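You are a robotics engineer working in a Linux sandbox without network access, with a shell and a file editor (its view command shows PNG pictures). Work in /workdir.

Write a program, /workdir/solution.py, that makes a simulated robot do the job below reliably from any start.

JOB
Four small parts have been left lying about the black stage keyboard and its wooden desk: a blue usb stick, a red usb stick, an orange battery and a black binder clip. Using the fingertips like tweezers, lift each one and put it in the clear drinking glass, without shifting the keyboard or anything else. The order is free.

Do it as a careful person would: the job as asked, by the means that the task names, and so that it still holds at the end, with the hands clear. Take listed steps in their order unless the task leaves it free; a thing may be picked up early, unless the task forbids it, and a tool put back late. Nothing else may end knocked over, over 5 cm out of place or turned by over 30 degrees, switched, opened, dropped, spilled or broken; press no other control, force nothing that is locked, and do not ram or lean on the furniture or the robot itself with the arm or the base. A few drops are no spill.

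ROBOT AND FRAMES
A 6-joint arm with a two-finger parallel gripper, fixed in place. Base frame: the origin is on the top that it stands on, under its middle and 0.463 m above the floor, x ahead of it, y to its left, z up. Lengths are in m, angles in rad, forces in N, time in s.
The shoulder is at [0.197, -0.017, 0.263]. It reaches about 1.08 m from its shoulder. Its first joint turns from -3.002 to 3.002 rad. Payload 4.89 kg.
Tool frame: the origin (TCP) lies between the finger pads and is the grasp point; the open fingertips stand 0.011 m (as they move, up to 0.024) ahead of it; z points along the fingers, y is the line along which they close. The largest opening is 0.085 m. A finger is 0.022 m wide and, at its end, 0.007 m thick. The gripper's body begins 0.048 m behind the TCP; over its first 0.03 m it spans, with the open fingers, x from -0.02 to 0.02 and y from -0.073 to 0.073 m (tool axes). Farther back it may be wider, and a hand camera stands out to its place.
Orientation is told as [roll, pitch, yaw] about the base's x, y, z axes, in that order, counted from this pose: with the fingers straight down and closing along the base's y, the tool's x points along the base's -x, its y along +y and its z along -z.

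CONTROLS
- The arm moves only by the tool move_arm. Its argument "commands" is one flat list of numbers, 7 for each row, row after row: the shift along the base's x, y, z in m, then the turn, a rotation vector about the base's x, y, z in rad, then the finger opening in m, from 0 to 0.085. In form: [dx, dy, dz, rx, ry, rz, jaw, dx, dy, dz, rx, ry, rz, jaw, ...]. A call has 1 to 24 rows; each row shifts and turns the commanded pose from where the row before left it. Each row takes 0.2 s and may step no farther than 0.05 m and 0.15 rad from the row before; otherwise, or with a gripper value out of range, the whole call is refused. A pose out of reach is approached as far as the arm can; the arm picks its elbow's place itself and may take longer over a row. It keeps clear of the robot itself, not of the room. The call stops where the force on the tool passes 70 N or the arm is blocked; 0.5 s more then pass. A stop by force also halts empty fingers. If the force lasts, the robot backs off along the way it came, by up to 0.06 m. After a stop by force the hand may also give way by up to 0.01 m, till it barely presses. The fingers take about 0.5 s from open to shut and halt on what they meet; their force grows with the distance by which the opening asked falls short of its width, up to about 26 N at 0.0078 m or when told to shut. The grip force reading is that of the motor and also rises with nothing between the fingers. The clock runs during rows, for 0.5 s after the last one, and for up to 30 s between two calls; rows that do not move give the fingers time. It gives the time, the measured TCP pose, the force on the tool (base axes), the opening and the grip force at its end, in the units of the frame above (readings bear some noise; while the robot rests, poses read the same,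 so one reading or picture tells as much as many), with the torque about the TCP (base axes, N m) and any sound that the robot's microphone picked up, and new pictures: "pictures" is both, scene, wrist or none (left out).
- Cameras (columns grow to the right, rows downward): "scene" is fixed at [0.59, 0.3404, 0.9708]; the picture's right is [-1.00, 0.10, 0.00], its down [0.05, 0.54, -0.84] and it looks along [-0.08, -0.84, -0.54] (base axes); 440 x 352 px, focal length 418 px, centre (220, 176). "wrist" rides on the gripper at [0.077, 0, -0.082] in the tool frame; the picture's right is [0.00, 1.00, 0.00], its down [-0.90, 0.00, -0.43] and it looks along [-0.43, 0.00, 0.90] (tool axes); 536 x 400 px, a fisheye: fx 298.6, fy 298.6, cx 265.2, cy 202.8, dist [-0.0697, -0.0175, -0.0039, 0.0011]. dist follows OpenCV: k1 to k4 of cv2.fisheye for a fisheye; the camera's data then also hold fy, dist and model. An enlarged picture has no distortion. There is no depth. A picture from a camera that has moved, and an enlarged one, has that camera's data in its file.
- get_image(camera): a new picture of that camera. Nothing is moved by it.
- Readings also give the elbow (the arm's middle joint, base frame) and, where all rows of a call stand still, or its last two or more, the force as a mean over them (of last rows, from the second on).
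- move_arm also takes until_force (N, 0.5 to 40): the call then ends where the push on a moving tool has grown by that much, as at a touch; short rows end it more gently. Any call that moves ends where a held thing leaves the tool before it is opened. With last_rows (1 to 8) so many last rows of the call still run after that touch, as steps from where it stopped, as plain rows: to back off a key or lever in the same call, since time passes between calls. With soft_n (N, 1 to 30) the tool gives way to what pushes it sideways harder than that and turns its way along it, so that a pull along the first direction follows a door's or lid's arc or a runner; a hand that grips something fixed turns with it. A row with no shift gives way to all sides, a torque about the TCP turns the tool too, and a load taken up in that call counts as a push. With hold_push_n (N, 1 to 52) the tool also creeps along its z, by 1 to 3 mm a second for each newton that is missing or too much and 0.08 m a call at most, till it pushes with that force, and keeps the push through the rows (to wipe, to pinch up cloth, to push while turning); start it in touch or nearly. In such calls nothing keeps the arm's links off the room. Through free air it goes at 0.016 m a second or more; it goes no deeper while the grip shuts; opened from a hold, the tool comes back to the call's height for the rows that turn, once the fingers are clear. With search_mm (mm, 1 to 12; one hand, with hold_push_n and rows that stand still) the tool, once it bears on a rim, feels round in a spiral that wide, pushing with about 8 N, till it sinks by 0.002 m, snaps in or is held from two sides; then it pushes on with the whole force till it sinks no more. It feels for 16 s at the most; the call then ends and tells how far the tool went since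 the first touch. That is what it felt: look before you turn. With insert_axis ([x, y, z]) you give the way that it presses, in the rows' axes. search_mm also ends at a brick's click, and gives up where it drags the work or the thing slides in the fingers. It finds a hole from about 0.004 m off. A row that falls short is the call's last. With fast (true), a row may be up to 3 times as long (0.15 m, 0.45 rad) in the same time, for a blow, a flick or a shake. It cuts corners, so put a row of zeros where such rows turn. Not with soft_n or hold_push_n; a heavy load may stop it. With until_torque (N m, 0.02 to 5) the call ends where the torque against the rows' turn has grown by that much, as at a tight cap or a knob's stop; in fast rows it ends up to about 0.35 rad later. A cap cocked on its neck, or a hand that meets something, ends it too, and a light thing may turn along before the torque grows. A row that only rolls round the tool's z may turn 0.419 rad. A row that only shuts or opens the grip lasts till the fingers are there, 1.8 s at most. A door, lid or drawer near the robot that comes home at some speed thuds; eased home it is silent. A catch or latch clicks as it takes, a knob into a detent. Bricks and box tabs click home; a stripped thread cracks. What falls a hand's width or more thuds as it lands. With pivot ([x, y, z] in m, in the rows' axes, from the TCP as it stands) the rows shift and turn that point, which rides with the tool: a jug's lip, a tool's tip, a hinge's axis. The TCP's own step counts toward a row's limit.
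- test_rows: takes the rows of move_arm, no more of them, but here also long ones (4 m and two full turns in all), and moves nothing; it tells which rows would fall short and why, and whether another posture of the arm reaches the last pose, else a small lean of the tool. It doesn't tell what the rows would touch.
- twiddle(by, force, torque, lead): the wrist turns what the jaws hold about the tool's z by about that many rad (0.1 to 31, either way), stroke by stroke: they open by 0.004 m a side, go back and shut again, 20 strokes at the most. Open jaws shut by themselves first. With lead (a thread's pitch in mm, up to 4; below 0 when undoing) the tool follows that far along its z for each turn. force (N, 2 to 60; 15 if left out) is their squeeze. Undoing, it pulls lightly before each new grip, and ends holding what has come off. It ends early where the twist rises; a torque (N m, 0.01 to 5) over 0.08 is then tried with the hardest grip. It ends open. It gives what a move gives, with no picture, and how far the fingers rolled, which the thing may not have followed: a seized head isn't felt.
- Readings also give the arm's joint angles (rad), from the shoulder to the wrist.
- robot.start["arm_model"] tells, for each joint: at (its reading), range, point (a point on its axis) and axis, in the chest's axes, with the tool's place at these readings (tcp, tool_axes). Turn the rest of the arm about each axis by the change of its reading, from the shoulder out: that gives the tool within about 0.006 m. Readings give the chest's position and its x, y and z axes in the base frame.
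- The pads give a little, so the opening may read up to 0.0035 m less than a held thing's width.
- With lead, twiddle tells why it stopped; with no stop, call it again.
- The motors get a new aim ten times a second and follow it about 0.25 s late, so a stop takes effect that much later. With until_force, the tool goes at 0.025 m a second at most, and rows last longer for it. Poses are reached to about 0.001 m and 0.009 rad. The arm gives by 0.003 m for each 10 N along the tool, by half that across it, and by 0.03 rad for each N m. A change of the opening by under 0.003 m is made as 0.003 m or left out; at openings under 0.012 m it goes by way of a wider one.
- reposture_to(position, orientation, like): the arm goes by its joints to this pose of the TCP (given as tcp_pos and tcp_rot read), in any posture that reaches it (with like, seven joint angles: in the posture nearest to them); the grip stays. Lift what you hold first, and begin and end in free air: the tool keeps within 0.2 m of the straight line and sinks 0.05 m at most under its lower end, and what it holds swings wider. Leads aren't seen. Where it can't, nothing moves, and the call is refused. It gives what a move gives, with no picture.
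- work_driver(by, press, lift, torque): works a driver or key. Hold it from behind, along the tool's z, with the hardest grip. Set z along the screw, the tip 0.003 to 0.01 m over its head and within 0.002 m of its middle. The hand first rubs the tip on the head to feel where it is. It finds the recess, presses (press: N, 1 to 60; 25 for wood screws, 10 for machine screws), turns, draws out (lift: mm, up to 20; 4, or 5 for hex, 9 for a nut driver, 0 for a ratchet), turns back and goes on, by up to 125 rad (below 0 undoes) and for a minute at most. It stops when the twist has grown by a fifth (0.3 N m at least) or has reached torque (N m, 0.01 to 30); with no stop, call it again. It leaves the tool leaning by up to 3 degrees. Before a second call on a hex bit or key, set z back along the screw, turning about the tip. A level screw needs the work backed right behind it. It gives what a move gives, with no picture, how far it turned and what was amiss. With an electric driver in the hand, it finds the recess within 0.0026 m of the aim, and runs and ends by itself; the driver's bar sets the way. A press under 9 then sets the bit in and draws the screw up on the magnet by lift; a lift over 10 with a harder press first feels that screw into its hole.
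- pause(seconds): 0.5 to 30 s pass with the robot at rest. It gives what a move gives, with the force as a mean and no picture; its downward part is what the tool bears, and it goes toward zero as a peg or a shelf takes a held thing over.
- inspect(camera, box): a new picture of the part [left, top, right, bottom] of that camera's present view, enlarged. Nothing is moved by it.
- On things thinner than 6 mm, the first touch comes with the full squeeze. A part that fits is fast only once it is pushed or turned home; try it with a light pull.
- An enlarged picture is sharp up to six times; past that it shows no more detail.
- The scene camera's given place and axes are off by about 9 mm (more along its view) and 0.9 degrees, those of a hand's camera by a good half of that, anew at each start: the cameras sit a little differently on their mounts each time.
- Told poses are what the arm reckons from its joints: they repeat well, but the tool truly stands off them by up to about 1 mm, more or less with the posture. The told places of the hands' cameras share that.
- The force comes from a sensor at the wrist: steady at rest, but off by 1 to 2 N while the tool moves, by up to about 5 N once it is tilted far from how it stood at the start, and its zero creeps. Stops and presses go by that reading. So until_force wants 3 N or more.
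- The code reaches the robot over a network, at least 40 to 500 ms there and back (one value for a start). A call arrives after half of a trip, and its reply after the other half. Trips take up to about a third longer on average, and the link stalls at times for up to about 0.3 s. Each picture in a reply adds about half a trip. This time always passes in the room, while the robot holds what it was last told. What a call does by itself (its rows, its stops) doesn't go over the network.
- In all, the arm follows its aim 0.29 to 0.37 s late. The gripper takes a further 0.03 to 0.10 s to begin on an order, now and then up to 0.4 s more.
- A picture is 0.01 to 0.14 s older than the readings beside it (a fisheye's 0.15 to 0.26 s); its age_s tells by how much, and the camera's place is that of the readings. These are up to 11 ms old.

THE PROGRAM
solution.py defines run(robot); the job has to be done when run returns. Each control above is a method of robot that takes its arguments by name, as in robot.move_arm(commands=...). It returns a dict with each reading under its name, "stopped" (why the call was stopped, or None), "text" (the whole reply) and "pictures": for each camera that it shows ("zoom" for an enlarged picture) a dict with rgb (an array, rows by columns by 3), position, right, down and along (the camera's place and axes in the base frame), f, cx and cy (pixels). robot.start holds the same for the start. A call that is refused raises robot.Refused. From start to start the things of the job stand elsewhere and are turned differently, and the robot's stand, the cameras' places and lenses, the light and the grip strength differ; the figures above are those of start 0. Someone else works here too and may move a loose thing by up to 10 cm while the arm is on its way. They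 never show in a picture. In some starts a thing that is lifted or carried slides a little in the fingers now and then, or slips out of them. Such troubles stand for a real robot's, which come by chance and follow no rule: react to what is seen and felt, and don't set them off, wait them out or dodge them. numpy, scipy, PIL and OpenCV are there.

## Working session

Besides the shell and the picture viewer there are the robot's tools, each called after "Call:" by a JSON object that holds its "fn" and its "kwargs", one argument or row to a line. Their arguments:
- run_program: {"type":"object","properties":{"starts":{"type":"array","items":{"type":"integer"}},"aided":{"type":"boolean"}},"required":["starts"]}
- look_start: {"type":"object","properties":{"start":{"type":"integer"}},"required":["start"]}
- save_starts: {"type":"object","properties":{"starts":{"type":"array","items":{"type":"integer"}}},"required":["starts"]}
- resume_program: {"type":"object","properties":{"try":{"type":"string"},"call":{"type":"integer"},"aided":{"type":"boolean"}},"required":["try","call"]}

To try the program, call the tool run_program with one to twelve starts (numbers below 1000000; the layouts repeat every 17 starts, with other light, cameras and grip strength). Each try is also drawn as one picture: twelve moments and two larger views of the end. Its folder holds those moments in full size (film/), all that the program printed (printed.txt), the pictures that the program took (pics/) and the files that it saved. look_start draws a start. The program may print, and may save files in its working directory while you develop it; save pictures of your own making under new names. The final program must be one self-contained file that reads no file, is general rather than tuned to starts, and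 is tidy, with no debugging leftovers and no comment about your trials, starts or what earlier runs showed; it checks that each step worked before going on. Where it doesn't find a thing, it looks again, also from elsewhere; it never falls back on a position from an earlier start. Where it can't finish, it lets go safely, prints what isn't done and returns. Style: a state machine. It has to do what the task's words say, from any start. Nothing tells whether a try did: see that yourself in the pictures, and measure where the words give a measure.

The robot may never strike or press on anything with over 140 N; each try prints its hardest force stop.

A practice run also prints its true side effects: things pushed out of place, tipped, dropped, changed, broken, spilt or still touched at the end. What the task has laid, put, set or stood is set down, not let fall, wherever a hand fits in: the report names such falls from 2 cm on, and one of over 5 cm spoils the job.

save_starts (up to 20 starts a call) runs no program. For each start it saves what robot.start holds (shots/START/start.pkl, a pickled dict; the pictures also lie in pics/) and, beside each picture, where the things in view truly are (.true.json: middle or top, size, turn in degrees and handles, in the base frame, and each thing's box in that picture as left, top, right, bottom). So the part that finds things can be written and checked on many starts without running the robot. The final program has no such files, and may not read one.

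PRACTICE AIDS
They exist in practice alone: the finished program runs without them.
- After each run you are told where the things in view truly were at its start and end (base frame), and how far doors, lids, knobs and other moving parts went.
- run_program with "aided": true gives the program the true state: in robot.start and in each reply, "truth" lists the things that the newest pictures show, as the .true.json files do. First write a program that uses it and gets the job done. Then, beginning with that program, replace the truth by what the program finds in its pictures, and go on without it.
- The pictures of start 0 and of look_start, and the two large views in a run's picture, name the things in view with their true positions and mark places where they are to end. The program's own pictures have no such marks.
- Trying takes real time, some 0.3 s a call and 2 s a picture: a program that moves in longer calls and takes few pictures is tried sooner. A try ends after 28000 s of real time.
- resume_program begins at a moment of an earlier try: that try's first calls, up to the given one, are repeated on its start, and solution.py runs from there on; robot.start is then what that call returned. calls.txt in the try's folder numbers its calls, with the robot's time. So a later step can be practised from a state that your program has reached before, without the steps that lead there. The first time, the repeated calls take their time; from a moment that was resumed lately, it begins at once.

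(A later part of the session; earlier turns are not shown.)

Call:
{"fn": "run_program", "kwargs": {
  "starts": [46,47,48,49,50,51,52,53,54,55,56,57]
}}

```text
start 46: the program ran to its end; ended at 340 s after 160 calls; force stops 0; side effects: none; picture: runs/021_start46/film.png
truly, at the start (base frame, m): usb stick middle [0.673, -0.275, 0.419], turned 135.0 degrees; drinking glass middle [0.448, -0.434, 0.345], turned 63.0 degrees; usb stick middle [0.79, -0.194, 0.401], turned 131.0 degrees; rechargeable battery middle [0.438, -0.651, 0.309], turned 135.0 degrees; binder clip middle [0.337, -0.508, 0.31], turned -68.0 degrees; keyboard power switch middle [0.605, -0.293, 0.424], turned to 11.0 degrees (shut -11.0, open 11.0); highest c key middle [0.727, -0.194, 0.384], turned to -0.0 degrees (shut 0.0, open 2.0); very high b key middle [0.748, -0.202, 0.384], turned to -0.0 degrees (shut 0.0, open 2.0); very high a sharp key middle [0.731, -0.235, 0.396], turned to -0.0 degrees (shut 0.0, open 3.0)
truly, at the end (base frame, m): usb stick middle [0.451, -0.43, 0.333], turned 151.0 degrees; drinking glass middle [0.448, -0.434, 0.345], turned 63.0 degrees; usb stick middle [0.453, -0.429, 0.341], turned 130.0 degrees; rechargeable battery middle [0.459, -0.42, 0.323], turned 144.0 degrees; binder clip middle [0.452, -0.433, 0.318], turned -67.0 degrees; channel seven treble knob middle [0.617, -0.496, 0.559], turned to 135.0 degrees (shut 0.0, open 270.0); channel seven bass knob middle [0.638, -0.477, 0.552], turned to 195.0 degrees (shut 0.0, open 270.0); channel seven pan knob middle [0.658, -0.458, 0.544], turned to 135.0 degrees (shut 0.0, open 270.0); channel six treble knob middle [0.636, -0.516, 0.559], turned to 165.0 degrees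 (shut 0.0, open 270.0); keyboard power switch middle [0.605, -0.293, 0.424], turned to 11.0 degrees (shut -11.0, open 11.0); channel seven fader middle [0.676, -0.442, 0.536], slid to 0.06 (shut 0.0, open 0.06); channel five treble knob middle [0.654, -0.536, 0.559], turned to 195.0 degrees (shut 0.0, open 270.0); channel four treble knob middle [0.673, -0.556, 0.559], turned to 225.0 degrees (shut 0.0, open 270.0); fader controller middle [0.722, -0.49, 0.519], turned 133.0 degrees; channel three treble knob middle [0.692, -0.576, 0.559], turned to 135.0 degrees (shut 0.0, open 270.0); fader controller stand middle [0.664, -0.56, 0.421], turned 135.0 degrees
truly, parts that move: keyboard power switch turns from -11 (shut) to 11 (open) degrees: 11 at the start, 11 to 11 on the way, 11 at the end; highest c key turns from 0 (shut) to 2 (open) degrees: -0 at the start, -0 to -0 on the way, -0 at the end; very high b key turns from 0 (shut) to 2 (open) degrees: -0 at the start, -0 to -0 on the way, -0 at the end; very high a sharp key turns from 0 (shut) to 3 (open) degrees: -0 at the start, -0 to -0 on the way, -0 at the end; channel seven treble knob turns from 0 (shut) to 270 (open) degrees: 135 at the start, 135 to 135 on the way, 135 at the end; channel six treble knob turns from 0 (shut) to 270 (open) degrees: 165 at the start, 165 to 165 on the way, 165 at the end; channel seven bass knob turns from 0 (shut) to 270 (open) degrees: 195 at the start, 195 to 195 on the way, 195 at the end; channel five treble knob turns from 0 (shut) to 270 (open) degrees: 195 at the start, 195 to 195 on the way, 195 at the end
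binder clip: in the glass
battery: in the glass
blue USB stick: in the glass
red USB stick: in the glass

start 47: the program ran to its end; ended at 323 s after 146 calls; force stops 0; side effects: none; picture: runs/021_start47/film.png
truly, at the start (base frame, m): usb stick middle [0.673, -0.275, 0.419], turned 135.0 degrees; drinking glass middle [0.489, -0.398, 0.345], turned -111.0 degrees; usb stick middle [0.79, -0.194, 0.401], turned 131.0 degrees; rechargeable battery middle [0.438, -0.651, 0.309], turned 135.0 degrees; binder clip middle [0.346, -0.503, 0.31], turned 80.0 degrees; keyboard power switch middle [0.605, -0.293, 0.424], turned to 11.0 degrees (shut -11.0, open 11.0)
truly, at the end (base frame, m): usb stick middle [0.483, -0.411, 0.328], turned 155.0 degrees; drinking glass middle [0.489, -0.398, 0.345], turned -111.0 degrees; usb stick middle [0.478, -0.382, 0.329], turned 112.0 degrees; rechargeable battery middle [0.48, -0.4, 0.324], turned -137.0 degrees; binder clip middle [0.485, -0.392, 0.318], turned 78.0 degrees; white master button middle [0.592, -0.473, 0.552], slid to -0.0 (shut 0.0, open 0.002); channel seven treble knob middle [0.617, -0.496, 0.559], turned to 135.0 degrees (shut 0.0, open 270.0); keyboard power switch middle [0.605, -0.293, 0.424], turned to 11.0 degrees (shut -11.0, open 11.0); channel six treble knob middle [0.636, -0.516, 0.559], turned to 165.0 degrees (shut 0.0, open 270.0); channel five treble knob middle [0.654, -0.536, 0.559], turned to 195.0 degrees (shut 0.0, open 270.0); channel four treble knob middle [0.673, -0.556, 0.559], turned to 225.0 degrees (shut 0.0, open 270.0); channel four bass knob middle [0.694, -0.537, 0.552], turned to 165.0 degrees (shut 0.0, open 270.0); fader controller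 middle [0.722, -0.49, 0.519], turned 133.0 degrees; channel three treble knob middle [0.692, -0.576, 0.559], turned to 135.0 degrees (shut 0.0, open 270.0); fader controller stand middle [0.664, -0.56, 0.421], turned 135.0 degrees; channel three bass knob middle [0.712, -0.557, 0.552], turned to 195.0 degrees (shut 0.0, open 270.0)
truly, parts that move: keyboard power switch turns from -11 (shut) to 11 (open) degrees: 11 at the start, 11 to 11 on the way, 11 at the end; highest c key turns from 0 (shut) to 2 (open) degrees: -0 at the start, -0 to -0 on the way, -0 at the end; very high b key turns from 0 (shut) to 2 (open) degrees: -0 at the start, -0 to -0 on the way, -0 at the end; very high a sharp key turns from 0 (shut) to 3 (open) degrees: -0 at the start, -0 to -0 on the way, -0 at the end; very high a key turns from 0 (shut) to 2 (open) degrees: -0 at the start, -0 to 0.1 on the way, -0 at the end; very high g sharp key turns from 0 (shut) to 3 (open) degrees: -0 at the start, -0 to -0 on the way, -0 at the end; very high g key turns from 0 (shut) to 2 (open) degrees: -0 at the start, -0 to -0 on the way, -0 at the end; controller play button slides from 0 (shut) to 2 (open) mm: -0 at the start, -0 to -0 on the way, -0 at the end
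binder clip: in the glass
battery: in the glass
blue USB stick: in the glass
red USB stick: in the glass

start 48: the program ran to its end; ended at 289 s after 146 calls; force stops 0; side effects: none; picture: runs/021_start48/film.png
truly, at the start (base frame, m): usb stick middle [0.673, -0.275, 0.419], turned 135.0 degrees; drinking glass middle [0.535, -0.358, 0.345], turned 149.0 degrees; usb stick middle [0.79, -0.194, 0.401], turned 131.0 degrees; rechargeable battery middle [0.438, -0.651, 0.309], turned 135.0 degrees; binder clip middle [0.301, -0.544, 0.31], turned 58.0 degrees; highest c key middle [0.727, -0.194, 0.384], turned to -0.0 degrees (shut 0.0, open 2.0); very high a sharp key middle [0.731, -0.235, 0.396], turned to -0.0 degrees (shut 0.0, open 3.0); very high b key middle [0.748, -0.202, 0.384], turned to -0.0 degrees (shut 0.0, open 2.0); very high g sharp key middle [0.75, -0.253, 0.396], turned to -0.0 degrees (shut 0.0, open 3.0); white master button middle [0.592, -0.473, 0.552], slid to -0.0 (shut 0.0, open 0.002); very high a key middle [0.766, -0.22, 0.384], turned to -0.0 degrees (shut 0.0, open 2.0); channel seven fader middle [0.676, -0.442, 0.536], slid to 0.06 (shut 0.0, open 0.06); channel seven pan knob middle [0.658, -0.458, 0.544], turned to 135.0 degrees (shut 0.0, open 270.0); very high f sharp key middle [0.769, -0.272, 0.396], turned to -0.0 degrees (shut 0.0, open 3.0); channel seven bass knob middle [0.638, -0.477, 0.552], turned to 195.0 degrees (shut 0.0, open 270.0); very high g key middle [0.784, -0.238, 0.384], turned to -0.0 degrees (shut 0.0, open 2.0)
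truly, at the end (base frame, m): usb stick middle [0.543, -0.355, 0.332], turned 116.0 degrees; drinking glass middle [0.535, -0.358, 0.345], turned 149.0 degrees; usb stick middle [0.542, -0.356, 0.34], turned 131.0 degrees; rechargeable battery middle [0.522, -0.362, 0.323], turned -84.0 degrees; binder clip middle [0.529, -0.361, 0.318], turned 116.0 degrees; keyboard power switch middle [0.605, -0.293, 0.424], turned to 11.0 degrees (shut -11.0, open 11.0); channel seven treble knob middle [0.617, -0.496, 0.559], turned to 135.0 degrees (shut 0.0, open 270.0); channel seven bass knob middle [0.638, -0.477, 0.552], turned to 195.0 degrees (shut 0.0, open 270.0); channel seven pan knob middle [0.658, -0.458, 0.544], turned to 135.0 degrees (shut 0.0, open 270.0); channel seven fader middle [0.676, -0.442, 0.536], slid to 0.06 (shut 0.0, open 0.06); channel six treble knob middle [0.636, -0.516, 0.559], turned to 165.0 degrees (shut 0.0, open 270.0); channel six bass knob middle [0.656, -0.497, 0.552], turned to 225.0 degrees (shut 0.0, open 270.0); channel six pan knob middle [0.677, -0.478, 0.544], turned to 135.0 degrees (shut 0.0, open 270.0); channel five treble knob middle [0.654, -0.536, 0.559], turned to 195.0 degrees (shut 0.0, open 270.0); channel five bass knob middle [0.675, -0.517, 0.552], turned to 135.0 degrees (shut 0.0, open 270.0); channel five pan knob middle [0.695, -0.498, 0.544], turned to 135.0 degrees (shut 0.0, open 270.0)
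truly, parts that move: highest c key turns from 0 (shut) to 2 (open) degrees: -0 at the start, -0 to -0 on the way, -0 at the end; very high a sharp key turns from 0 (shut) to 3 (open) degrees: -0 at the start, -0 to -0 on the way, -0 at the end; very high b key turns from 0 (shut) to 2 (open) degrees: -0 at the start, -0 to -0 on the way, -0 at the end; very high g sharp key turns from 0 (shut) to 3 (open) degrees: -0 at the start, -0 to -0 on the way, -0 at the end; white master button slides from 0 (shut) to 2 (open) mm: -0 at the start, -0 to -0 on the way, -0 at the end; very high a key turns from 0 (shut) to 2 (open) degrees: -0 at the start, -0 to 0.1 on the way, -0 at the end; channel seven fader slides from 0 (shut) to 60 (open) mm: 60 at the start, 60 to 60 on the way, 60 at the end; channel seven pan knob turns from 0 (shut) to 270 (open) degrees: 135 at the start, 135 to 135 on the way, 135 at the end
binder clip: in the glass
battery: in the glass
blue USB stick: in the glass
red USB stick: in the glass

start 49: the program did not end by itself; ended at 61 s after 38 calls; force stops 0; side effects: none; picture: runs/021_start49/film.png
truly, at the start (base frame, m): usb stick middle [0.673, -0.275, 0.419], turned 135.0 degrees; drinking glass middle [0.499, -0.39, 0.345], turned -14.0 degrees; usb stick middle [0.79, -0.194, 0.401], turned 131.0 degrees; rechargeable battery middle [0.438, -0.651, 0.309], turned 135.0 degrees; binder clip middle [0.291, -0.536, 0.31], turned -101.0 degrees
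truly, at the end (base frame, m): usb stick middle [0.673, -0.275, 0.419], turned 135.0 degrees; drinking glass middle [0.499, -0.39, 0.345], turned -14.0 degrees; usb stick middle [0.79, -0.194, 0.401], turned 131.0 degrees; rechargeable battery middle [0.438, -0.651, 0.309], turned 135.0 degrees; binder clip middle [0.291, -0.536, 0.31], turned -101.0 degrees; white master button middle [0.592, -0.473, 0.552], slid to -0.0 (shut 0.0, open 0.002); channel seven treble knob middle [0.617, -0.496, 0.559], turned to 135.0 degrees (shut 0.0, open 270.0); channel seven bass knob middle [0.638, -0.477, 0.552], turned to 195.0 degrees (shut 0.0, open 270.0); channel six treble knob middle [0.636, -0.516, 0.559], turned to 165.0 degrees (shut 0.0, open 270.0); channel seven pan knob middle [0.658, -0.458, 0.544], turned to 135.0 degrees (shut 0.0, open 270.0); controller play button middle [0.665, -0.407, 0.526], slid to -0.0 (shut 0.0, open 0.002); channel six bass knob middle [0.656, -0.497, 0.552], turned to 225.0 degrees (shut 0.0, open 270.0); channel seven fader middle [0.676, -0.442, 0.536], slid to 0.06 (shut 0.0, open 0.06); channel six pan knob middle [0.677, -0.478, 0.544], turned to 135.0 degrees (shut 0.0, open 270.0); controller stop button middle [0.68, -0.393, 0.52], slid to -0.0 (shut 0.0, open 0.002); channel five treble knob middle [0.654, -0.536, 0.559], turned to 195.0 degrees (shut 0.0, open 270.0)
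truly, parts that move: white master button slides from 0 (shut) to 2 (open) mm: -0 at the start, -0 to -0 on the way, -0 at the end; channel seven treble knob turns from 0 (shut) to 270 (open) degrees: 135 at the start, 135 to 135 on the way, 135 at the end; channel seven bass knob turns from 0 (shut) to 270 (open) degrees: 195 at the start, 195 to 195 on the way, 195 at the end; channel six treble knob turns from 0 (shut) to 270 (open) degrees: 165 at the start, 165 to 165 on the way, 165 at the end; channel seven pan knob turns from 0 (shut) to 270 (open) degrees: 135 at the start, 135 to 135 on the way, 135 at the end; channel six bass knob turns from 0 (shut) to 270 (open) degrees: 225 at the start, 225 to 225 on the way, 225 at the end; channel five treble knob turns from 0 (shut) to 270 (open) degrees: 195 at the start, 195 to 195 on the way, 195 at the end; controller play button slides from 0 (shut) to 2 (open) mm: -0 at the start, -0 to -0 on the way, -0 at the end

start 50: the program ran to its end; ended at 355 s after 161 calls; force stops 0; side effects: none; picture: runs/021_start50/film.png
truly, at the start (base frame, m): usb stick middle [0.673, -0.275, 0.419], turned 135.0 degrees; drinking glass middle [0.491, -0.429, 0.345], turned -28.0 degrees; usb stick middle [0.79, -0.194, 0.401], turned 131.0 degrees; rechargeable battery middle [0.438, -0.651, 0.309], turned 135.0 degrees; binder clip middle [0.35, -0.506, 0.31], turned -6.0 degrees; keyboard power switch middle [0.605, -0.293, 0.424], turned to 11.0 degrees (shut -11.0, open 11.0); highest c key middle [0.727, -0.194, 0.384], turned to -0.0 degrees (shut 0.0, open 2.0); very high b key middle [0.748, -0.202, 0.384], turned to -0.0 degrees (shut 0.0, open 2.0); very high a sharp key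 middle [0.731, -0.235, 0.396], turned to -0.0 degrees (shut 0.0, open 3.0); very high a key middle [0.766, -0.22, 0.384], turned to -0.0 degrees (shut 0.0, open 2.0); very high g sharp key middle [0.75, -0.253, 0.396], turned to -0.0 degrees (shut 0.0, open 3.0); very high g key middle [0.784, -0.238, 0.384], turned to -0.0 degrees (shut 0.0, open 2.0)
truly, at the end (base frame, m): usb stick middle [0.496, -0.428, 0.322], turned 86.0 degrees; drinking glass middle [0.491, -0.428, 0.345], turned -28.0 degrees; usb stick middle [0.502, -0.431, 0.332], turned 104.0 degrees; rechargeable battery middle [0.491, -0.412, 0.322], turned 176.0 degrees; binder clip middle [0.491, -0.431, 0.318], turned 12.0 degrees; channel seven treble knob middle [0.617, -0.496, 0.559], turned to 135.0 degrees (shut 0.0, open 270.0); channel seven bass knob middle [0.638, -0.477, 0.552], turned to 195.0 degrees (shut 0.0, open 270.0); keyboard power switch middle [0.605, -0.293, 0.424], turned to 11.0 degrees (shut -11.0, open 11.0); channel seven pan knob middle [0.658, -0.458, 0.544], turned to 135.0 degrees (shut 0.0, open 270.0); channel six treble knob middle [0.636, -0.516, 0.559], turned to 165.0 degrees (shut 0.0, open 270.0); channel seven fader middle [0.676, -0.442, 0.536], slid to 0.06 (shut 0.0, open 0.06); channel six bass knob middle [0.656, -0.497, 0.552], turned to 225.0 degrees (shut 0.0, open 270.0); channel six pan knob middle [0.677, -0.478, 0.544], turned to 135.0 degrees (shut 0.0, open 270.0); channel five treble knob middle [0.654, -0.536, 0.559], turned to 195.0 degrees (shut 0.0, open 270.0); channel six fader middle [0.694, -0.462, 0.536], slid to 0.06 (shut 0.0, open 0.06); channel five bass knob middle [0.675, -0.517, 0.552], turned to 135.0 degrees (shut 0.0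, open 270.0)
truly, parts that move: keyboard power switch turns from -11 (shut) to 11 (open) degrees: 11 at the start, 11 to 11 on the way, 11 at the end; highest c key turns from 0 (shut) to 2 (open) degrees: -0 at the start, -0 to -0 on the way, -0 at the end; very high b key turns from 0 (shut) to 2 (open) degrees: -0 at the start, -0 to -0 on the way, -0 at the end; very high a sharp key turns from 0 (shut) to 3 (open) degrees: -0 at the start, -0 to -0 on the way, -0 at the end; very high a key turns from 0 (shut) to 2 (open) degrees: -0 at the start, -0 to 0.1 on the way, -0 at the end; very high g sharp key turns from 0 (shut) to 3 (open) degrees: -0 at the start, -0 to -0 on the way, -0 at the end; very high g key turns from 0 (shut) to 2 (open) degrees: -0 at the start, -0 to -0 on the way, -0 at the end; channel seven treble knob turns from 0 (shut) to 270 (open) degrees: 135 at the start, 135 to 135 on the way, 135 at the end
approach: the binder clip has been moved
binder clip: in the glass
battery: in the glass
blue USB stick: in the glass
red USB stick: in the glass

start 51: the program ran to its end; ended at 286 s after 145 calls; force stops 0; side effects: none; picture: runs/021_start51/film.png
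truly, at the start (base frame, m): usb stick middle [0.673, -0.275, 0.419], turned 135.0 degrees; drinking glass middle [0.47, -0.462, 0.345], turned -117.0 degrees; usb stick middle [0.79, -0.194, 0.401], turned 131.0 degrees; rechargeable battery middle [0.438, -0.651, 0.309], turned 135.0 degrees; binder clip middle [0.367, -0.528, 0.31], turned -91.0 degrees; keyboard power switch middle [0.605, -0.293, 0.424], turned to 11.0 degrees (shut -11.0, open 11.0)
truly, at the end (base frame, m): usb stick middle [0.475, -0.457, 0.334], turned 122.0 degrees; drinking glass middle [0.47, -0.462, 0.345], turned -116.0 degrees; usb stick middle [0.47, -0.451, 0.341], turned 131.0 degrees; rechargeable battery middle [0.483, -0.457, 0.323], turned 122.0 degrees; binder clip middle [0.476, -0.458, 0.318], turned -60.0 degrees; channel seven treble knob middle [0.617, -0.496, 0.559], turned to 135.0 degrees (shut 0.0, open 270.0); channel seven bass knob middle [0.638, -0.477, 0.552], turned to 195.0 degrees (shut 0.0, open 270.0); channel six treble knob middle [0.636, -0.516, 0.559], turned to 165.0 degrees (shut 0.0, open 270.0); channel seven pan knob middle [0.658, -0.458, 0.544], turned to 135.0 degrees (shut 0.0, open 270.0); keyboard power switch middle [0.605, -0.293, 0.424], turned to 11.0 degrees (shut -11.0, open 11.0); channel six bass knob middle [0.656, -0.497, 0.552], turned to 225.0 degrees (shut 0.0, open 270.0); channel six pan knob middle [0.677, -0.478, 0.544], turned to 135.0 degrees (shut 0.0, open 270.0); channel five treble knob middle [0.654, -0.536, 0.559], turned to 195.0 degrees (shut 0.0, open 270.0); channel five bass knob middle [0.675, -0.517, 0.552], turned to 135.0 degrees (shut 0.0, open 270.0); channel six fader middle [0.694, -0.462, 0.536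], slid to 0.06 (shut 0.0, open 0.06); channel five pan knob middle [0.695, -0.498, 0.544], turned to 135.0 degrees (shut 0.0, open 270.0)
truly, parts that move: keyboard power switch turns from -11 (shut) to 11 (open) degrees: 11 at the start, 11 to 11 on the way, 11 at the end; highest c key turns from 0 (shut) to 2 (open) degrees: -0 at the start, -0 to -0 on the way, -0 at the end; very high a sharp key turns from 0 (shut) to 3 (open) degrees: -0 at the start, -0 to -0 on the way, -0 at the end; very high b key turns from 0 (shut) to 2 (open) degrees: -0 at the start, -0 to -0 on the way, -0 at the end; very high g sharp key turns from 0 (shut) to 3 (open) degrees: -0 at the start, -0 to -0 on the way, -0 at the end; very high a key turns from 0 (shut) to 2 (open) degrees: -0 at the start, -0 to -0 on the way, -0 at the end; very high g key turns from 0 (shut) to 2 (open) degrees: -0 at the start, -0 to -0 on the way, -0 at the end; very high f sharp key turns from 0 (shut) to 3 (open) degrees: -0 at the start, -0 to -0 on the way, -0 at the end
binder clip: in the glass
battery: in the glass
blue USB stick: in the glass
red USB stick: in the glass

start 52: the program ran to its end; ended at 358 s after 181 calls; force stops 0; side effects: none; picture: runs/021_start52/film.png
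truly, at the start (base frame, m): usb stick middle [0.673, -0.275, 0.419], turned 135.0 degrees; drinking glass middle [0.455, -0.429, 0.345], turned -51.0 degrees; usb stick middle [0.79, -0.194, 0.401], turned 131.0 degrees; rechargeable battery middle [0.438, -0.651, 0.309], turned 135.0 degrees; binder clip middle [0.327, -0.491, 0.31], turned -22.0 degrees; keyboard power switch middle [0.605, -0.293, 0.424], turned to 11.0 degrees (shut -11.0, open 11.0); highest c key middle [0.727, -0.194, 0.384], turned to -0.0 degrees (shut 0.0, open 2.0); very high a sharp key middle [0.731, -0.235, 0.396], turned to -0.0 degrees (shut 0.0, open 3.0); very high b key middle [0.748, -0.202, 0.384], turned to -0.0 degrees (shut 0.0, open 2.0); very high g sharp key middle [0.75, -0.253, 0.396], turned to -0.0 degrees (shut 0.0, open 3.0); very high a key middle [0.766, -0.22, 0.384], turned to -0.0 degrees (shut 0.0, open 2.0); controller record button middle [0.694, -0.379, 0.515], slid to -0.0 (shut 0.0, open 0.002); controller stop button middle [0.68, -0.393, 0.52], slid to -0.0 (shut 0.0, open 0.002); controller play button middle [0.665, -0.407, 0.526], slid to -0.0 (shut 0.0, open 0.002); very high g key middle [0.784, -0.238, 0.384], turned to -0.0 degrees (shut 0.0, open 2.0); very high f sharp key middle [0.769, -0.272, 0.396], turned to -0.0 degrees (shut 0.0, open 3.0)
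truly, at the end (base frame, m): usb stick middle [0.409, -0.457, 0.327], turned 3.0 degrees; drinking glass middle [0.407, -0.462, 0.345], turned -52.0 degrees; usb stick middle [0.42, -0.457, 0.337], turned 122.0 degrees; rechargeable battery middle [0.423, -0.462, 0.323], turned 97.0 degrees; binder clip middle [0.409, -0.462, 0.318], turned -78.0 degrees; white master button middle [0.592, -0.473, 0.552], slid to -0.0 (shut 0.0, open 0.002); channel seven treble knob middle [0.617, -0.496, 0.559], turned to 135.0 degrees (shut 0.0, open 270.0); channel seven bass knob middle [0.638, -0.477, 0.552], turned to 195.0 degrees (shut 0.0, open 270.0); channel six treble knob middle [0.636, -0.516, 0.559], turned to 165.0 degrees (shut 0.0, open 270.0); channel seven pan knob middle [0.658, -0.458, 0.544], turned to 135.0 degrees (shut 0.0, open 270.0); controller play button middle [0.665, -0.407, 0.526], slid to -0.0 (shut 0.0, open 0.002); channel six bass knob middle [0.656, -0.497, 0.552], turned to 225.0 degrees (shut 0.0, open 270.0); keyboard power switch middle [0.605, -0.293, 0.424], turned to 11.0 degrees (shut -11.0, open 11.0); channel seven fader middle [0.676, -0.442, 0.536], slid to 0.06 (shut 0.0, open 0.06); channel five treble knob middle [0.654, -0.536, 0.559], turned to 195.0 degrees (shut 0.0, open 270.0); controller stop button middle [0.68, -0.393, 0.52], slid to -0.0 (shut 0.0, open 0.002)
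truly, parts that move: keyboard power switch turns from -11 (shut) to 11 (open) degrees: 11 at the start, 11 to 11 on the way, 11 at the end; highest c key turns from 0 (shut) to 2 (open) degrees: -0 at the start, -0 to -0 on the way, -0 at the end; very high a sharp key turns from 0 (shut) to 3 (open) degrees: -0 at the start, -0 to -0 on the way, -0 at the end; very high b key turns from 0 (shut) to 2 (open) degrees: -0 at the start, -0 to -0 on the way, -0 at the end; very high g sharp key turns from 0 (shut) to 3 (open) degrees: -0 at the start, -0 to -0 on the way, -0 at the end; very high a key turns from 0 (shut) to 2 (open) degrees: -0 at the start, -0 to -0 on the way, -0 at the end; controller record button slides from 0 (shut) to 2 (open) mm: -0 at the start, -0 to -0 on the way, -0 at the end; controller stop button slides from 0 (shut) to 2 (open) mm: -0 at the start, -0 to -0 on the way, -0 at the end
insert: the binder clip met something before it was inside the glass
insert: the binder clip met something before it was inside the glass
binder clip: in the glass
battery: in the glass
blue USB stick: in the glass
red USB stick: in the glass

start 53: the program ran to its end; ended at 340 s after 143 calls; force stops 0; side effects: none; picture: runs/021_start53/film.png
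truly, at the start (base frame, m): usb stick middle [0.673, -0.275, 0.419], turned 135.0 degrees; drinking glass middle [0.528, -0.385, 0.345], turned 15.0 degrees; usb stick middle [0.79, -0.194, 0.401], turned 131.0 degrees; rechargeable battery middle [0.438, -0.651, 0.309], turned 135.0 degrees; binder clip middle [0.349, -0.469, 0.31], turned 137.0 degrees; keyboard power switch middle [0.605, -0.293, 0.424], turned to 11.0 degrees (shut -11.0, open 11.0)
truly, at the end (base frame, m): usb stick middle [0.525, -0.405, 0.326], turned -120.0 degrees; drinking glass middle [0.528, -0.385, 0.345], turned 15.0 degrees; usb stick middle [0.522, -0.371, 0.329], turned 170.0 degrees; rechargeable battery middle [0.519, -0.385, 0.324], turned -180.0 degrees; binder clip middle [0.528, -0.379, 0.318], turned 68.0 degrees; white master button middle [0.592, -0.473, 0.552], slid to -0.0 (shut 0.0, open 0.002); keyboard power switch middle [0.605, -0.293, 0.424], turned to 11.0 degrees (shut -11.0, open 11.0); channel seven treble knob middle [0.617, -0.496, 0.559], turned to 135.0 degrees (shut 0.0, open 270.0); controller play button middle [0.665, -0.407, 0.526], slid to -0.0 (shut 0.0, open 0.002); channel seven bass knob middle [0.638, -0.477, 0.552], turned to 195.0 degrees (shut 0.0, open 270.0); controller stop button middle [0.68, -0.393, 0.52], slid to -0.0 (shut 0.0, open 0.002); channel seven pan knob middle [0.658, -0.458, 0.544], turned to 135.0 degrees (shut 0.0, open 270.0); channel seven fader middle [0.676, -0.442, 0.536], slid to 0.06 (shut 0.0, open 0.06); controller record button middle [0.694, -0.379, 0.515], slid to -0.0 (shut 0.0, open 0.002); channel six treble knob middle [0.636, -0.516, 0.559], turned to 165.0 degrees (shut 0.0, open 270.0); channel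 six bass knob middle [0.656, -0.497, 0.552], turned to 225.0 degrees (shut 0.0, open 270.0)
truly, parts that move: keyboard power switch turns from -11 (shut) to 11 (open) degrees: 11 at the start, 11 to 11 on the way, 11 at the end; highest c key turns from 0 (shut) to 2 (open) degrees: -0 at the start, -0 to -0 on the way, -0 at the end; very high a sharp key turns from 0 (shut) to 3 (open) degrees: -0 at the start, -0 to -0 on the way, -0 at the end; very high b key turns from 0 (shut) to 2 (open) degrees: -0 at the start, -0 to -0 on the way, -0 at the end; controller record button slides from 0 (shut) to 2 (open) mm: -0 at the start, -0 to -0 on the way, -0 at the end; controller stop button slides from 0 (shut) to 2 (open) mm: -0 at the start, -0 to -0 on the way, -0 at the end; controller play button slides from 0 (shut) to 2 (open) mm: -0 at the start, -0 to -0 on the way, -0 at the end; very high g sharp key turns from 0 (shut) to 3 (open) degrees: -0 at the start, -0 to -0 on the way, -0 at the end
binder clip: in the glass
battery: in the glass
blue USB stick: in the glass
red USB stick: in the glass

start 54: the program ran to its end; ended at 262 s after 142 calls; force stops 0; side effects: none; picture: runs/021_start54/film.png
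truly, at the start (base frame, m): usb stick middle [0.637, -0.31, 0.419], turned 135.0 degrees; drinking glass middle [0.419, -0.426, 0.345], turned -141.0 degrees; usb stick middle [0.754, -0.229, 0.401], turned 131.0 degrees; rechargeable battery middle [0.403, -0.686, 0.309], turned 135.0 degrees; binder clip middle [0.287, -0.569, 0.31], turned -152.0 degrees; keyboard power switch middle [0.57, -0.328, 0.424], turned to 11.0 degrees (shut -11.0, open 11.0); highest c key middle [0.691, -0.229, 0.384], turned to -0.0 degrees (shut 0.0, open 2.0); very high a sharp key middle [0.696, -0.27, 0.396], turned to -0.0 degrees (shut 0.0, open 3.0); controller stop button middle [0.644, -0.428, 0.52], slid to -0.0 (shut 0.0, open 0.002); controller play button middle [0.629, -0.442, 0.526], slid to -0.0 (shut 0.0, open 0.002); very high b key middle [0.713, -0.237, 0.384], turned to -0.0 degrees (shut 0.0, open 2.0); very high g sharp key middle [0.715, -0.289, 0.396], turned to -0.0 degrees (shut 0.0, open 3.0); very high a key middle [0.731, -0.255, 0.384], turned to -0.0 degrees (shut 0.0, open 2.0); white master button middle [0.557, -0.509, 0.552], slid to -0.0 (shut 0.0, open 0.002); channel seven fader middle [0.64, -0.477, 0.536], slid to 0.06 (shut 0.0, open 0.06); very high f sharp key middle [0.734, -0.307, 0.396], turned to -0.0 degrees (shut 0.0, open 3.0)
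truly, at the end (base frame, m): usb stick middle [0.432, -0.423, 0.328], turned 132.0 degrees; drinking glass middle [0.419, -0.426, 0.345], turned -141.0 degrees; usb stick middle [0.422, -0.417, 0.331], turned 115.0 degrees; rechargeable battery middle [0.427, -0.436, 0.323], turned -163.0 degrees; binder clip middle [0.42, -0.43, 0.318], turned -150.0 degrees; channel seven treble knob middle [0.582, -0.531, 0.559], turned to 135.0 degrees (shut 0.0, open 270.0); channel seven bass knob middle [0.602, -0.512, 0.552], turned to 195.0 degrees (shut 0.0, open 270.0); keyboard power switch middle [0.57, -0.328, 0.424], turned to 11.0 degrees (shut -11.0, open 11.0); channel six treble knob middle [0.6, -0.551, 0.559], turned to 165.0 degrees (shut 0.0, open 270.0); channel six bass knob middle [0.621, -0.532, 0.552], turned to 225.0 degrees (shut 0.0, open 270.0); channel five treble knob middle [0.619, -0.571, 0.559], turned to 195.0 degrees (shut 0.0, open 270.0); channel four treble knob middle [0.638, -0.592, 0.559], turned to 225.0 degrees (shut 0.0, open 270.0); fader controller middle [0.687, -0.525, 0.519], turned 133.0 degrees; channel four pan knob middle [0.679, -0.554, 0.544], turned to 135.0 degrees (shut 0.0, open 270.0); channel three treble knob middle [0.656, -0.612, 0.559], turned to 135.0 degrees (shut 0.0, open 270.0); fader controller stand middle [0.629, -0.595, 0.421], turned 135.0 degrees
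truly, parts that move: keyboard power switch turns from -11 (shut) to 11 (open) degrees: 11 at the start, 11 to 11 on the way, 11 at the end; highest c key turns from 0 (shut) to 2 (open) degrees: -0 at the start, -0 to -0 on the way, -0 at the end; very high a sharp key turns from 0 (shut) to 3 (open) degrees: -0 at the start, -0 to -0 on the way, -0 at the end; controller stop button slides from 0 (shut) to 2 (open) mm: -0 at the start, -0 to -0 on the way, -0 at the end; controller play button slides from 0 (shut) to 2 (open) mm: -0 at the start, -0 to -0 on the way, -0 at the end; very high b key turns from 0 (shut) to 2 (open) degrees: -0 at the start, -0 to -0 on the way, -0 at the end; very high g sharp key turns from 0 (shut) to 3 (open) degrees: -0 at the start, -0 to -0 on the way, -0 at the end; very high a key turns from 0 (shut) to 2 (open) degrees: -0 at the start, -0 to 0.1 on the way, -0 at the end
binder clip: in the glass
battery: in the glass
blue USB stick: in the glass
red USB stick: in the glass

start 55: the program ran to its end; ended at 322 s after 162 calls; force stops 0; side effects: none; picture: runs/021_start55/film.png
truly, at the start (base frame, m): usb stick middle [0.673, -0.275, 0.419], turned 135.0 degrees; drinking glass middle [0.504, -0.347, 0.345], turned 132.0 degrees; usb stick middle [0.79, -0.194, 0.401], turned 131.0 degrees; rechargeable battery middle [0.438, -0.651, 0.309], turned 135.0 degrees; binder clip middle [0.353, -0.489, 0.31], turned 135.0 degrees; keyboard power switch middle [0.605, -0.293, 0.424], turned to 11.0 degrees (shut -11.0, open 11.0); white master button middle [0.592, -0.473, 0.552], slid to -0.0 (shut 0.0, open 0.002); channel seven treble knob middle [0.617, -0.496, 0.559], turned to 135.0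 degrees (shut 0.0, open 270.0); controller play button middle [0.665, -0.407, 0.526], slid to -0.0 (shut 0.0, open 0.002); channel seven bass knob middle [0.638, -0.477, 0.552], turned to 195.0 degrees (shut 0.0, open 270.0); controller stop button middle [0.68, -0.393, 0.52], slid to -0.0 (shut 0.0, open 0.002); channel seven pan knob middle [0.658, -0.458, 0.544], turned to 135.0 degrees (shut 0.0, open 270.0); channel seven fader middle [0.676, -0.442, 0.536], slid to 0.06 (shut 0.0, open 0.06); controller record button middle [0.694, -0.379, 0.515], slid to -0.0 (shut 0.0, open 0.002); channel six treble knob middle [0.636, -0.516, 0.559], turned to 165.0 degrees (shut 0.0, open 270.0); channel six bass knob middle [0.656, -0.497, 0.552], turned to 225.0 degrees (shut 0.0, open 270.0)
truly, at the end (base frame, m): usb stick middle [0.496, -0.331, 0.319], turned 119.0 degrees; drinking glass middle [0.504, -0.347, 0.345], turned 132.0 degrees; usb stick middle [0.508, -0.336, 0.329], turned 144.0 degrees; rechargeable battery middle [0.498, -0.363, 0.319], turned 158.0 degrees; binder clip middle [0.507, -0.346, 0.318], turned 96.0 degrees; white master button middle [0.592, -0.473, 0.552], slid to -0.0 (shut 0.0, open 0.002); keyboard power switch middle [0.605, -0.293, 0.424], turned to 11.0 degrees (shut -11.0, open 11.0); controller play button middle [0.665, -0.407, 0.526], slid to -0.0 (shut 0.0, open 0.002); channel seven treble knob middle [0.617, -0.496, 0.559], turned to 135.0 degrees (shut 0.0, open 270.0); channel seven bass knob middle [0.638, -0.477, 0.552], turned to 195.0 degrees (shut 0.0, open 270.0); controller stop button middle [0.68, -0.393, 0.52], slid to -0.0 (shut 0.0, open 0.002); channel seven pan knob middle [0.658, -0.458, 0.544], turned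 to 135.0 degrees (shut 0.0, open 270.0); controller record button middle [0.694, -0.379, 0.515], slid to -0.0 (shut 0.0, open 0.002); channel seven fader middle [0.676, -0.442, 0.536], slid to 0.06 (shut 0.0, open 0.06); channel six treble knob middle [0.636, -0.516, 0.559], turned to 165.0 degrees (shut 0.0, open 270.0); channel six bass knob middle [0.656, -0.497, 0.552], turned to 225.0 degrees (shut 0.0, open 270.0)
truly, parts that move: keyboard power switch turns from -11 (shut) to 11 (open) degrees: 11 at the start, 11 to 11 on the way, 11 at the end; white master button slides from 0 (shut) to 2 (open) mm: -0 at the start, -0 to -0 on the way, -0 at the end; channel seven treble knob turns from 0 (shut) to 270 (open) degrees: 135 at the start, 135 to 135 on the way, 135 at the end; controller play button slides from 0 (shut) to 2 (open) mm: -0 at the start, -0 to -0 on the way, -0 at the end; channel seven bass knob turns from 0 (shut) to 270 (open) degrees: 195 at the start, 195 to 195 on the way, 195 at the end; controller stop button slides from 0 (shut) to 2 (open) mm: -0 at the start, -0 to -0 on the way, -0 at the end; channel seven pan knob turns from 0 (shut) to 270 (open) degrees: 135 at the start, 135 to 135 on the way, 135 at the end; channel seven fader slides from 0 (shut) to 60 (open) mm: 60 at the start, 60 to 60 on the way, 60 at the end
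approach: the binder clip has been moved
binder clip: in the glass
battery: in the glass
blue USB stick: in the glass
red USB stick: in the glass

start 56: the program ran to its end; ended at 344 s after 186 calls; force stops 0; side effects: none; picture: runs/021_start56/film.png
truly, at the start (base frame, m): usb stick middle [0.673, -0.346, 0.419], turned 135.0 degrees; drinking glass middle [0.489, -0.473, 0.345], turned -143.0 degrees; usb stick middle [0.79, -0.264, 0.401], turned 131.0 degrees; rechargeable battery middle [0.438, -0.721, 0.309], turned 135.0 degrees; binder clip middle [0.322, -0.62, 0.31], turned 103.0 degrees; keyboard power switch middle [0.605, -0.363, 0.424], turned to 11.0 degrees (shut -11.0, open 11.0); highest c key middle [0.727, -0.264, 0.384], turned to -0.0 degrees (shut 0.0, open 2.0); very high a sharp key middle [0.731, -0.305, 0.396], turned to -0.0 degrees (shut 0.0, open 3.0); very high b key middle [0.748, -0.273, 0.384], turned to -0.0 degrees (shut 0.0, open 2.0); very high a key middle [0.766, -0.29, 0.384], turned to -0.0 degrees (shut 0.0, open 2.0); very high g sharp key middle [0.75, -0.324, 0.396], turned to -0.0 degrees (shut 0.0, open 3.0); controller record button middle [0.694, -0.45, 0.515], slid to -0.0 (shut 0.0, open 0.002); controller stop button middle [0.68, -0.463, 0.52], slid to -0.0 (shut 0.0, open 0.002); controller play button middle [0.665, -0.477, 0.526], slid to -0.0 (shut 0.0, open 0.002)
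truly, at the end (base frame, m): usb stick middle [0.47, -0.46, 0.325], turned 124.0 degrees; drinking glass middle [0.489, -0.473, 0.345], turned -143.0 degrees; usb stick middle [0.495, -0.465, 0.327], turned 114.0 degrees; rechargeable battery middle [0.487, -0.489, 0.317], turned 180.0 degrees; binder clip middle [0.485, -0.467, 0.318], turned 98.0 degrees; white master button middle [0.592, -0.544, 0.552], slid to -0.0 (shut 0.0, open 0.002); keyboard power switch middle [0.605, -0.363, 0.424], turned to 11.0 degrees (shut -11.0, open 11.0); channel seven treble knob middle [0.617, -0.566, 0.559], turned to 135.0 degrees (shut 0.0, open 270.0); controller play button middle [0.665, -0.477, 0.526], slid to -0.0 (shut 0.0, open 0.002); channel seven bass knob middle [0.638, -0.547, 0.552], turned to 195.0 degrees (shut 0.0, open 270.0); controller stop button middle [0.68, -0.463, 0.52], slid to -0.0 (shut 0.0, open 0.002); channel seven pan knob middle [0.658, -0.528, 0.544], turned to 135.0 degrees (shut 0.0, open 270.0); channel seven fader middle [0.676, -0.512, 0.536], slid to 0.06 (shut 0.0, open 0.06); controller record button middle [0.694, -0.45, 0.515], slid to -0.0 (shut 0.0, open 0.002); channel six treble knob middle [0.636, -0.587, 0.559], turned to 165.0 degrees (shut 0.0, open 270.0); channel six bass knob middle [0.656, -0.568, 0.552], turned to 225.0 degrees (shut 0.0, open 270.0)
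truly, parts that move: keyboard power switch turns from -11 (shut) to 11 (open) degrees: 11 at the start, 11 to 11 on the way, 11 at the end; highest c key turns from 0 (shut) to 2 (open) degrees: -0 at the start, -0 to -0 on the way, -0 at the end; very high a sharp key turns from 0 (shut) to 3 (open) degrees: -0 at the start, -0 to -0 on the way, -0 at the end; very high b key turns from 0 (shut) to 2 (open) degrees: -0 at the start, -0 to -0 on the way, -0 at the end; very high a key turns from 0 (shut) to 2 (open) degrees: -0 at the start, -0 to -0 on the way, -0 at the end; very high g sharp key turns from 0 (shut) to 3 (open) degrees: -0 at the start, -0 to -0 on the way, -0 at the end; controller record button slides from 0 (shut) to 2 (open) mm: -0 at the start, -0 to -0 on the way, -0 at the end; controller stop button slides from 0 (shut) to 2 (open) mm: -0 at the start, -0 to -0 on the way, -0 at the end
pinch: the binder clip slipped out of the fingers
pinch: the blue USB stick slipped out of the fingers
binder clip: in the glass
battery: in the glass
blue USB stick: in the glass
red USB stick: in the glass

start 57: the program ran to its end; ended at 393 s after 184 calls; force stops 0; side effects: none; picture: runs/021_start57/film.png
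truly, at the start (base frame, m): usb stick middle [0.673, -0.275, 0.419], turned 135.0 degrees; drinking glass middle [0.514, -0.405, 0.345], turned -27.0 degrees; usb stick middle [0.79, -0.194, 0.401], turned 131.0 degrees; rechargeable battery middle [0.438, -0.651, 0.309], turned 135.0 degrees; binder clip middle [0.353, -0.514, 0.31], turned 134.0 degrees; keyboard power switch middle [0.605, -0.293, 0.424], turned to 11.0 degrees (shut -11.0, open 11.0); controller play button middle [0.665, -0.407, 0.526], slid to -0.0 (shut 0.0, open 0.002); controller stop button middle [0.68, -0.393, 0.52], slid to -0.0 (shut 0.0, open 0.002)
truly, at the end (base frame, m): usb stick middle [0.514, -0.4, 0.324], turned -18.0 degrees; drinking glass middle [0.514, -0.405, 0.345], turned -27.0 degrees; usb stick middle [0.514, -0.403, 0.332], turned 179.0 degrees; rechargeable battery middle [0.497, -0.4, 0.323], turned -108.0 degrees; binder clip middle [0.511, -0.407, 0.318], turned 91.0 degrees; white master button middle [0.592, -0.473, 0.552], slid to -0.0 (shut 0.0, open 0.002); channel seven treble knob middle [0.617, -0.496, 0.559], turned to 135.0 degrees (shut 0.0, open 270.0); keyboard power switch middle [0.605, -0.293, 0.424], turned to 11.0 degrees (shut -11.0, open 11.0); channel seven bass knob middle [0.638, -0.477, 0.552], turned to 195.0 degrees (shut 0.0, open 270.0); controller play button middle [0.665, -0.407, 0.526], slid to -0.0 (shut 0.0, open 0.002); channel seven pan knob middle [0.658, -0.458, 0.544], turned to 135.0 degrees (shut 0.0, open 270.0); controller stop button middle [0.68, -0.393, 0.52], slid to -0.0 (shut 0.0, open 0.002); channel seven fader middle [0.676, -0.442, 0.536], slid to 0.06 (shut 0.0, open 0.06); channel six treble knob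 middle [0.636, -0.516, 0.559], turned to 165.0 degrees (shut 0.0, open 270.0); controller record button middle [0.694, -0.379, 0.515], slid to -0.0 (shut 0.0, open 0.002); channel six bass knob middle [0.656, -0.497, 0.552], turned to 225.0 degrees (shut 0.0, open 270.0)
truly, parts that move: keyboard power switch turns from -11 (shut) to 11 (open) degrees: 11 at the start, 11 to 11 on the way, 11 at the end; controller play button slides from 0 (shut) to 2 (open) mm: -0 at the start, -0 to -0 on the way, -0 at the end; controller stop button slides from 0 (shut) to 2 (open) mm: -0 at the start, -0 to -0 on the way, -0 at the end; controller record button slides from 0 (shut) to 2 (open) mm: -0 at the start, -0 to -0 on the way, -0 at the end; highest c key turns from 0 (shut) to 2 (open) degrees: -0 at the start, -0 to -0 on the way, -0 at the end; very high a sharp key turns from 0 (shut) to 3 (open) degrees: -0 at the start, -0 to -0 on the way, -0 at the end; very high b key turns from 0 (shut) to 2 (open) degrees: -0 at the start, -0 to -0 on the way, -0 at the end; white master button slides from 0 (shut) to 2 (open) mm: -0 at the start, -0 to -0 on the way, -0 at the end
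pinch: the binder clip slipped out of the fingers
pinch: the binder clip slipped out of the fingers
binder clip: in the glass
battery: in the glass
blue USB stick: in the glass
red USB stick: in the glass
```

```bash
cd /workdir/dev && python story.py 021; ls -la ../runs/021_start49; cat ../runs/021_start49/printed.txt; tail -5 ../runs/021_start49/calls.txt | cut -c1-200; tail -12 ../runs/021_start49/trace.txt | cut -c1-200; free -m; dmesg 2>/dev/null | tail -5
```

```text
021_start46 
   BIN: P(0.33,-0.51,0.33 l0.0) OK 
   BAT: P(0.44,-0.65,0.33 l0.0) OK s1 
   BLU: s4 P(0.67,-0.27,0.44 l0.1) OK 
   RED: P(0.79,-0.20,0.42 l0.0) OK
021_start47 
   BIN: P(0.36,-0.50,0.33 l0.0) OK 
   BAT: P(0.44,-0.65,0.33 l0.0) OK 
   BLU: P(0.67,-0.27,0.44 l0.1) OK 
   RED: P(0.79,-0.20,0.42 l0.0) OK
021_start48 
   BIN: P(0.31,-0.55,0.33 l0.0) OK 
   BAT: P(0.44,-0.65,0.33 l0.0) OK 
   BLU: P(0.67,-0.27,0.44 l0.1) OK 
   RED: P(0.79,-0.20,0.42 l0.0) OK
021_start49 
021_start50 
   BIN: P(0.35,-0.51,0.33 l0.0) <has been moved c55> s1 s1 P(0.40,-0.50,0.33 l0.1) OK 
   BAT: P(0.44,-0.65,0.33 l0.0) OK 
   BLU: P(0.67,-0.27,0.44 l0.1) OK 
   RED: P(0.79,-0.20,0.42 l0.0) OK
021_start51 
   BIN: P(0.36,-0.53,0.33 l0.0) OK 
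   BAT: P(0.44,-0.65,0.33 l0.0) OK 
   BLU: P(0.67,-0.27,0.44 l0.1) OK 
   RED: P(0.79,-0.19,0.42 l0.0) OK
021_start52 
   BIN: P(0.32,-0.51,0.33 l0.0 w32/46) <met something before it was  c64> <met something before it was  c71> setdown P(0.47,-0.57,0.33 l0.0) OK 
   BAT: P(0.44,-0.65,0.33 l0.0) OK 
   BLU: P(0.67,-0.27,0.44 l0.1) OK 
   RED: P(0.79,-0.20,0.42 l0.0) OK
021_start53 
   BIN: P(0.35,-0.46,0.33 l0.0) OK 
   BAT: P(0.44,-0.65,0.33 l0.0) OK 
   BLU: P(0.67,-0.27,0.44 l0.1) OK 
   RED: P(0.79,-0.20,0.42 l0.0) OK
021_start54 
   BIN: P(0.28,-0.56,0.33 l0.0) OK 
   BAT: P(0.40,-0.69,0.33 l0.0) OK 
   BLU: P(0.64,-0.31,0.44 l0.3) OK 
   RED: P(0.75,-0.23,0.42 l0.0) OK
021_start55 
   BIN: P(0.36,-0.48,0.33 l0.0) <has been moved c55> s1 s1 P(0.42,-0.48,0.33 l0.0) OK 
   BAT: P(0.44,-0.65,0.33 l0.0) OK 
   BLU: P(0.67,-0.27,0.44 l0.1) OK 
   RED: P(0.79,-0.19,0.42 l0.0) OK
021_start56 
   BIN: P(0.33,-0.62,0.33 l0.0) <SLIP c57> s1 s1 P(0.32,-0.63,0.33 l0.0) OK 
   BAT: P(0.44,-0.72,0.33 l0.1) OK 
   BLU: P(0.67,-0.34,0.44 l0.1) <SLIP c129> s1 s1 P(0.67,-0.34,0.44 l0.1) OK 
   RED: P(0.79,-0.27,0.42 l0.1) OK
021_start57 
   BIN: P(0.36,-0.51,0.33 l0.0) <SLIP c58> s1 s1 P(0.36,-0.51,0.33 l0.0) <SLIP c79> s1 s1 P(0.35,-0.51,0.33 l0.0) OK 
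   BAT: P(0.44,-0.65,0.33 l0.0) OK 
   BLU: P(0.67,-0.27,0.44 l0.1) OK 
   RED: P(0.79,-0.20,0.42 l0.0) OK
total 1556
drwxr-xr-x  4 agent agent    4096 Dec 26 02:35 .
drwxr-xr-x 84 agent agent    4096 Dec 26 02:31 ..
-rw-r--r--  1 agent agent     720 Jan  1  1970 calls.txt
drwxr-xr-x  2 agent agent    4096 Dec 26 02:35 film
-rw-r--r--  1 agent agent 1481715 Jan  1  1970 film.png
drwxr-xr-x  2 agent agent    4096 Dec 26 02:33 pics
-rw-r--r--  1 agent agent       0 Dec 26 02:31 printed.txt
-rw-r--r--  1 agent agent   82876 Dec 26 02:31 solution.py
-rw-r--r--  1 agent agent     609 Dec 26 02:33 trace.txt
34 57.2 s get_image
35 57.4 s inspect
36 60.5 s move_arm
37 60.6 s get_image
38 60.8 s inspect
[0.0 c0 r0] == survey  [ 0.0728 -0.3817  0.5811 -0.     -0.002  -0.002 ] w 0.0852
[18.4 c13 r22]    calibrate [3, 4, 5] [ 0.0011 -0.      0.0002 -0.0147  0.001   0.0017] 1.0s
[44.6 c26 r69]    plan_view  [ 0.2413 -0.5322  0.6456 -0.     -0.25   -3.2225] 0.1s
[47.8 c29 r74]    plan_view  [ 0.4896 -0.535   0.6442 -0.5     0.     -1.8179] 0.1s
[52.4 c32 r79]    plan_view  [ 0.5046 -0.5612  0.6417 -0.     -0.5    -0.5503] 0.1s
[57.0 c35 r84]    plan_view  [ 0.4731 -0.3938  0.6676 -0.     -0.25    0.174 ] 0.1s
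[60.5 c38 r120]    calibrate [14, 16, 18] [ 0.003  -0.0016  0.0026 -0.01    0.0044 -0.0019] 31.2s
               total        used        free      shared  buff/cache   available
Mem:            3984         362        3208          13         648        3621
Swap:              0           0           0
```

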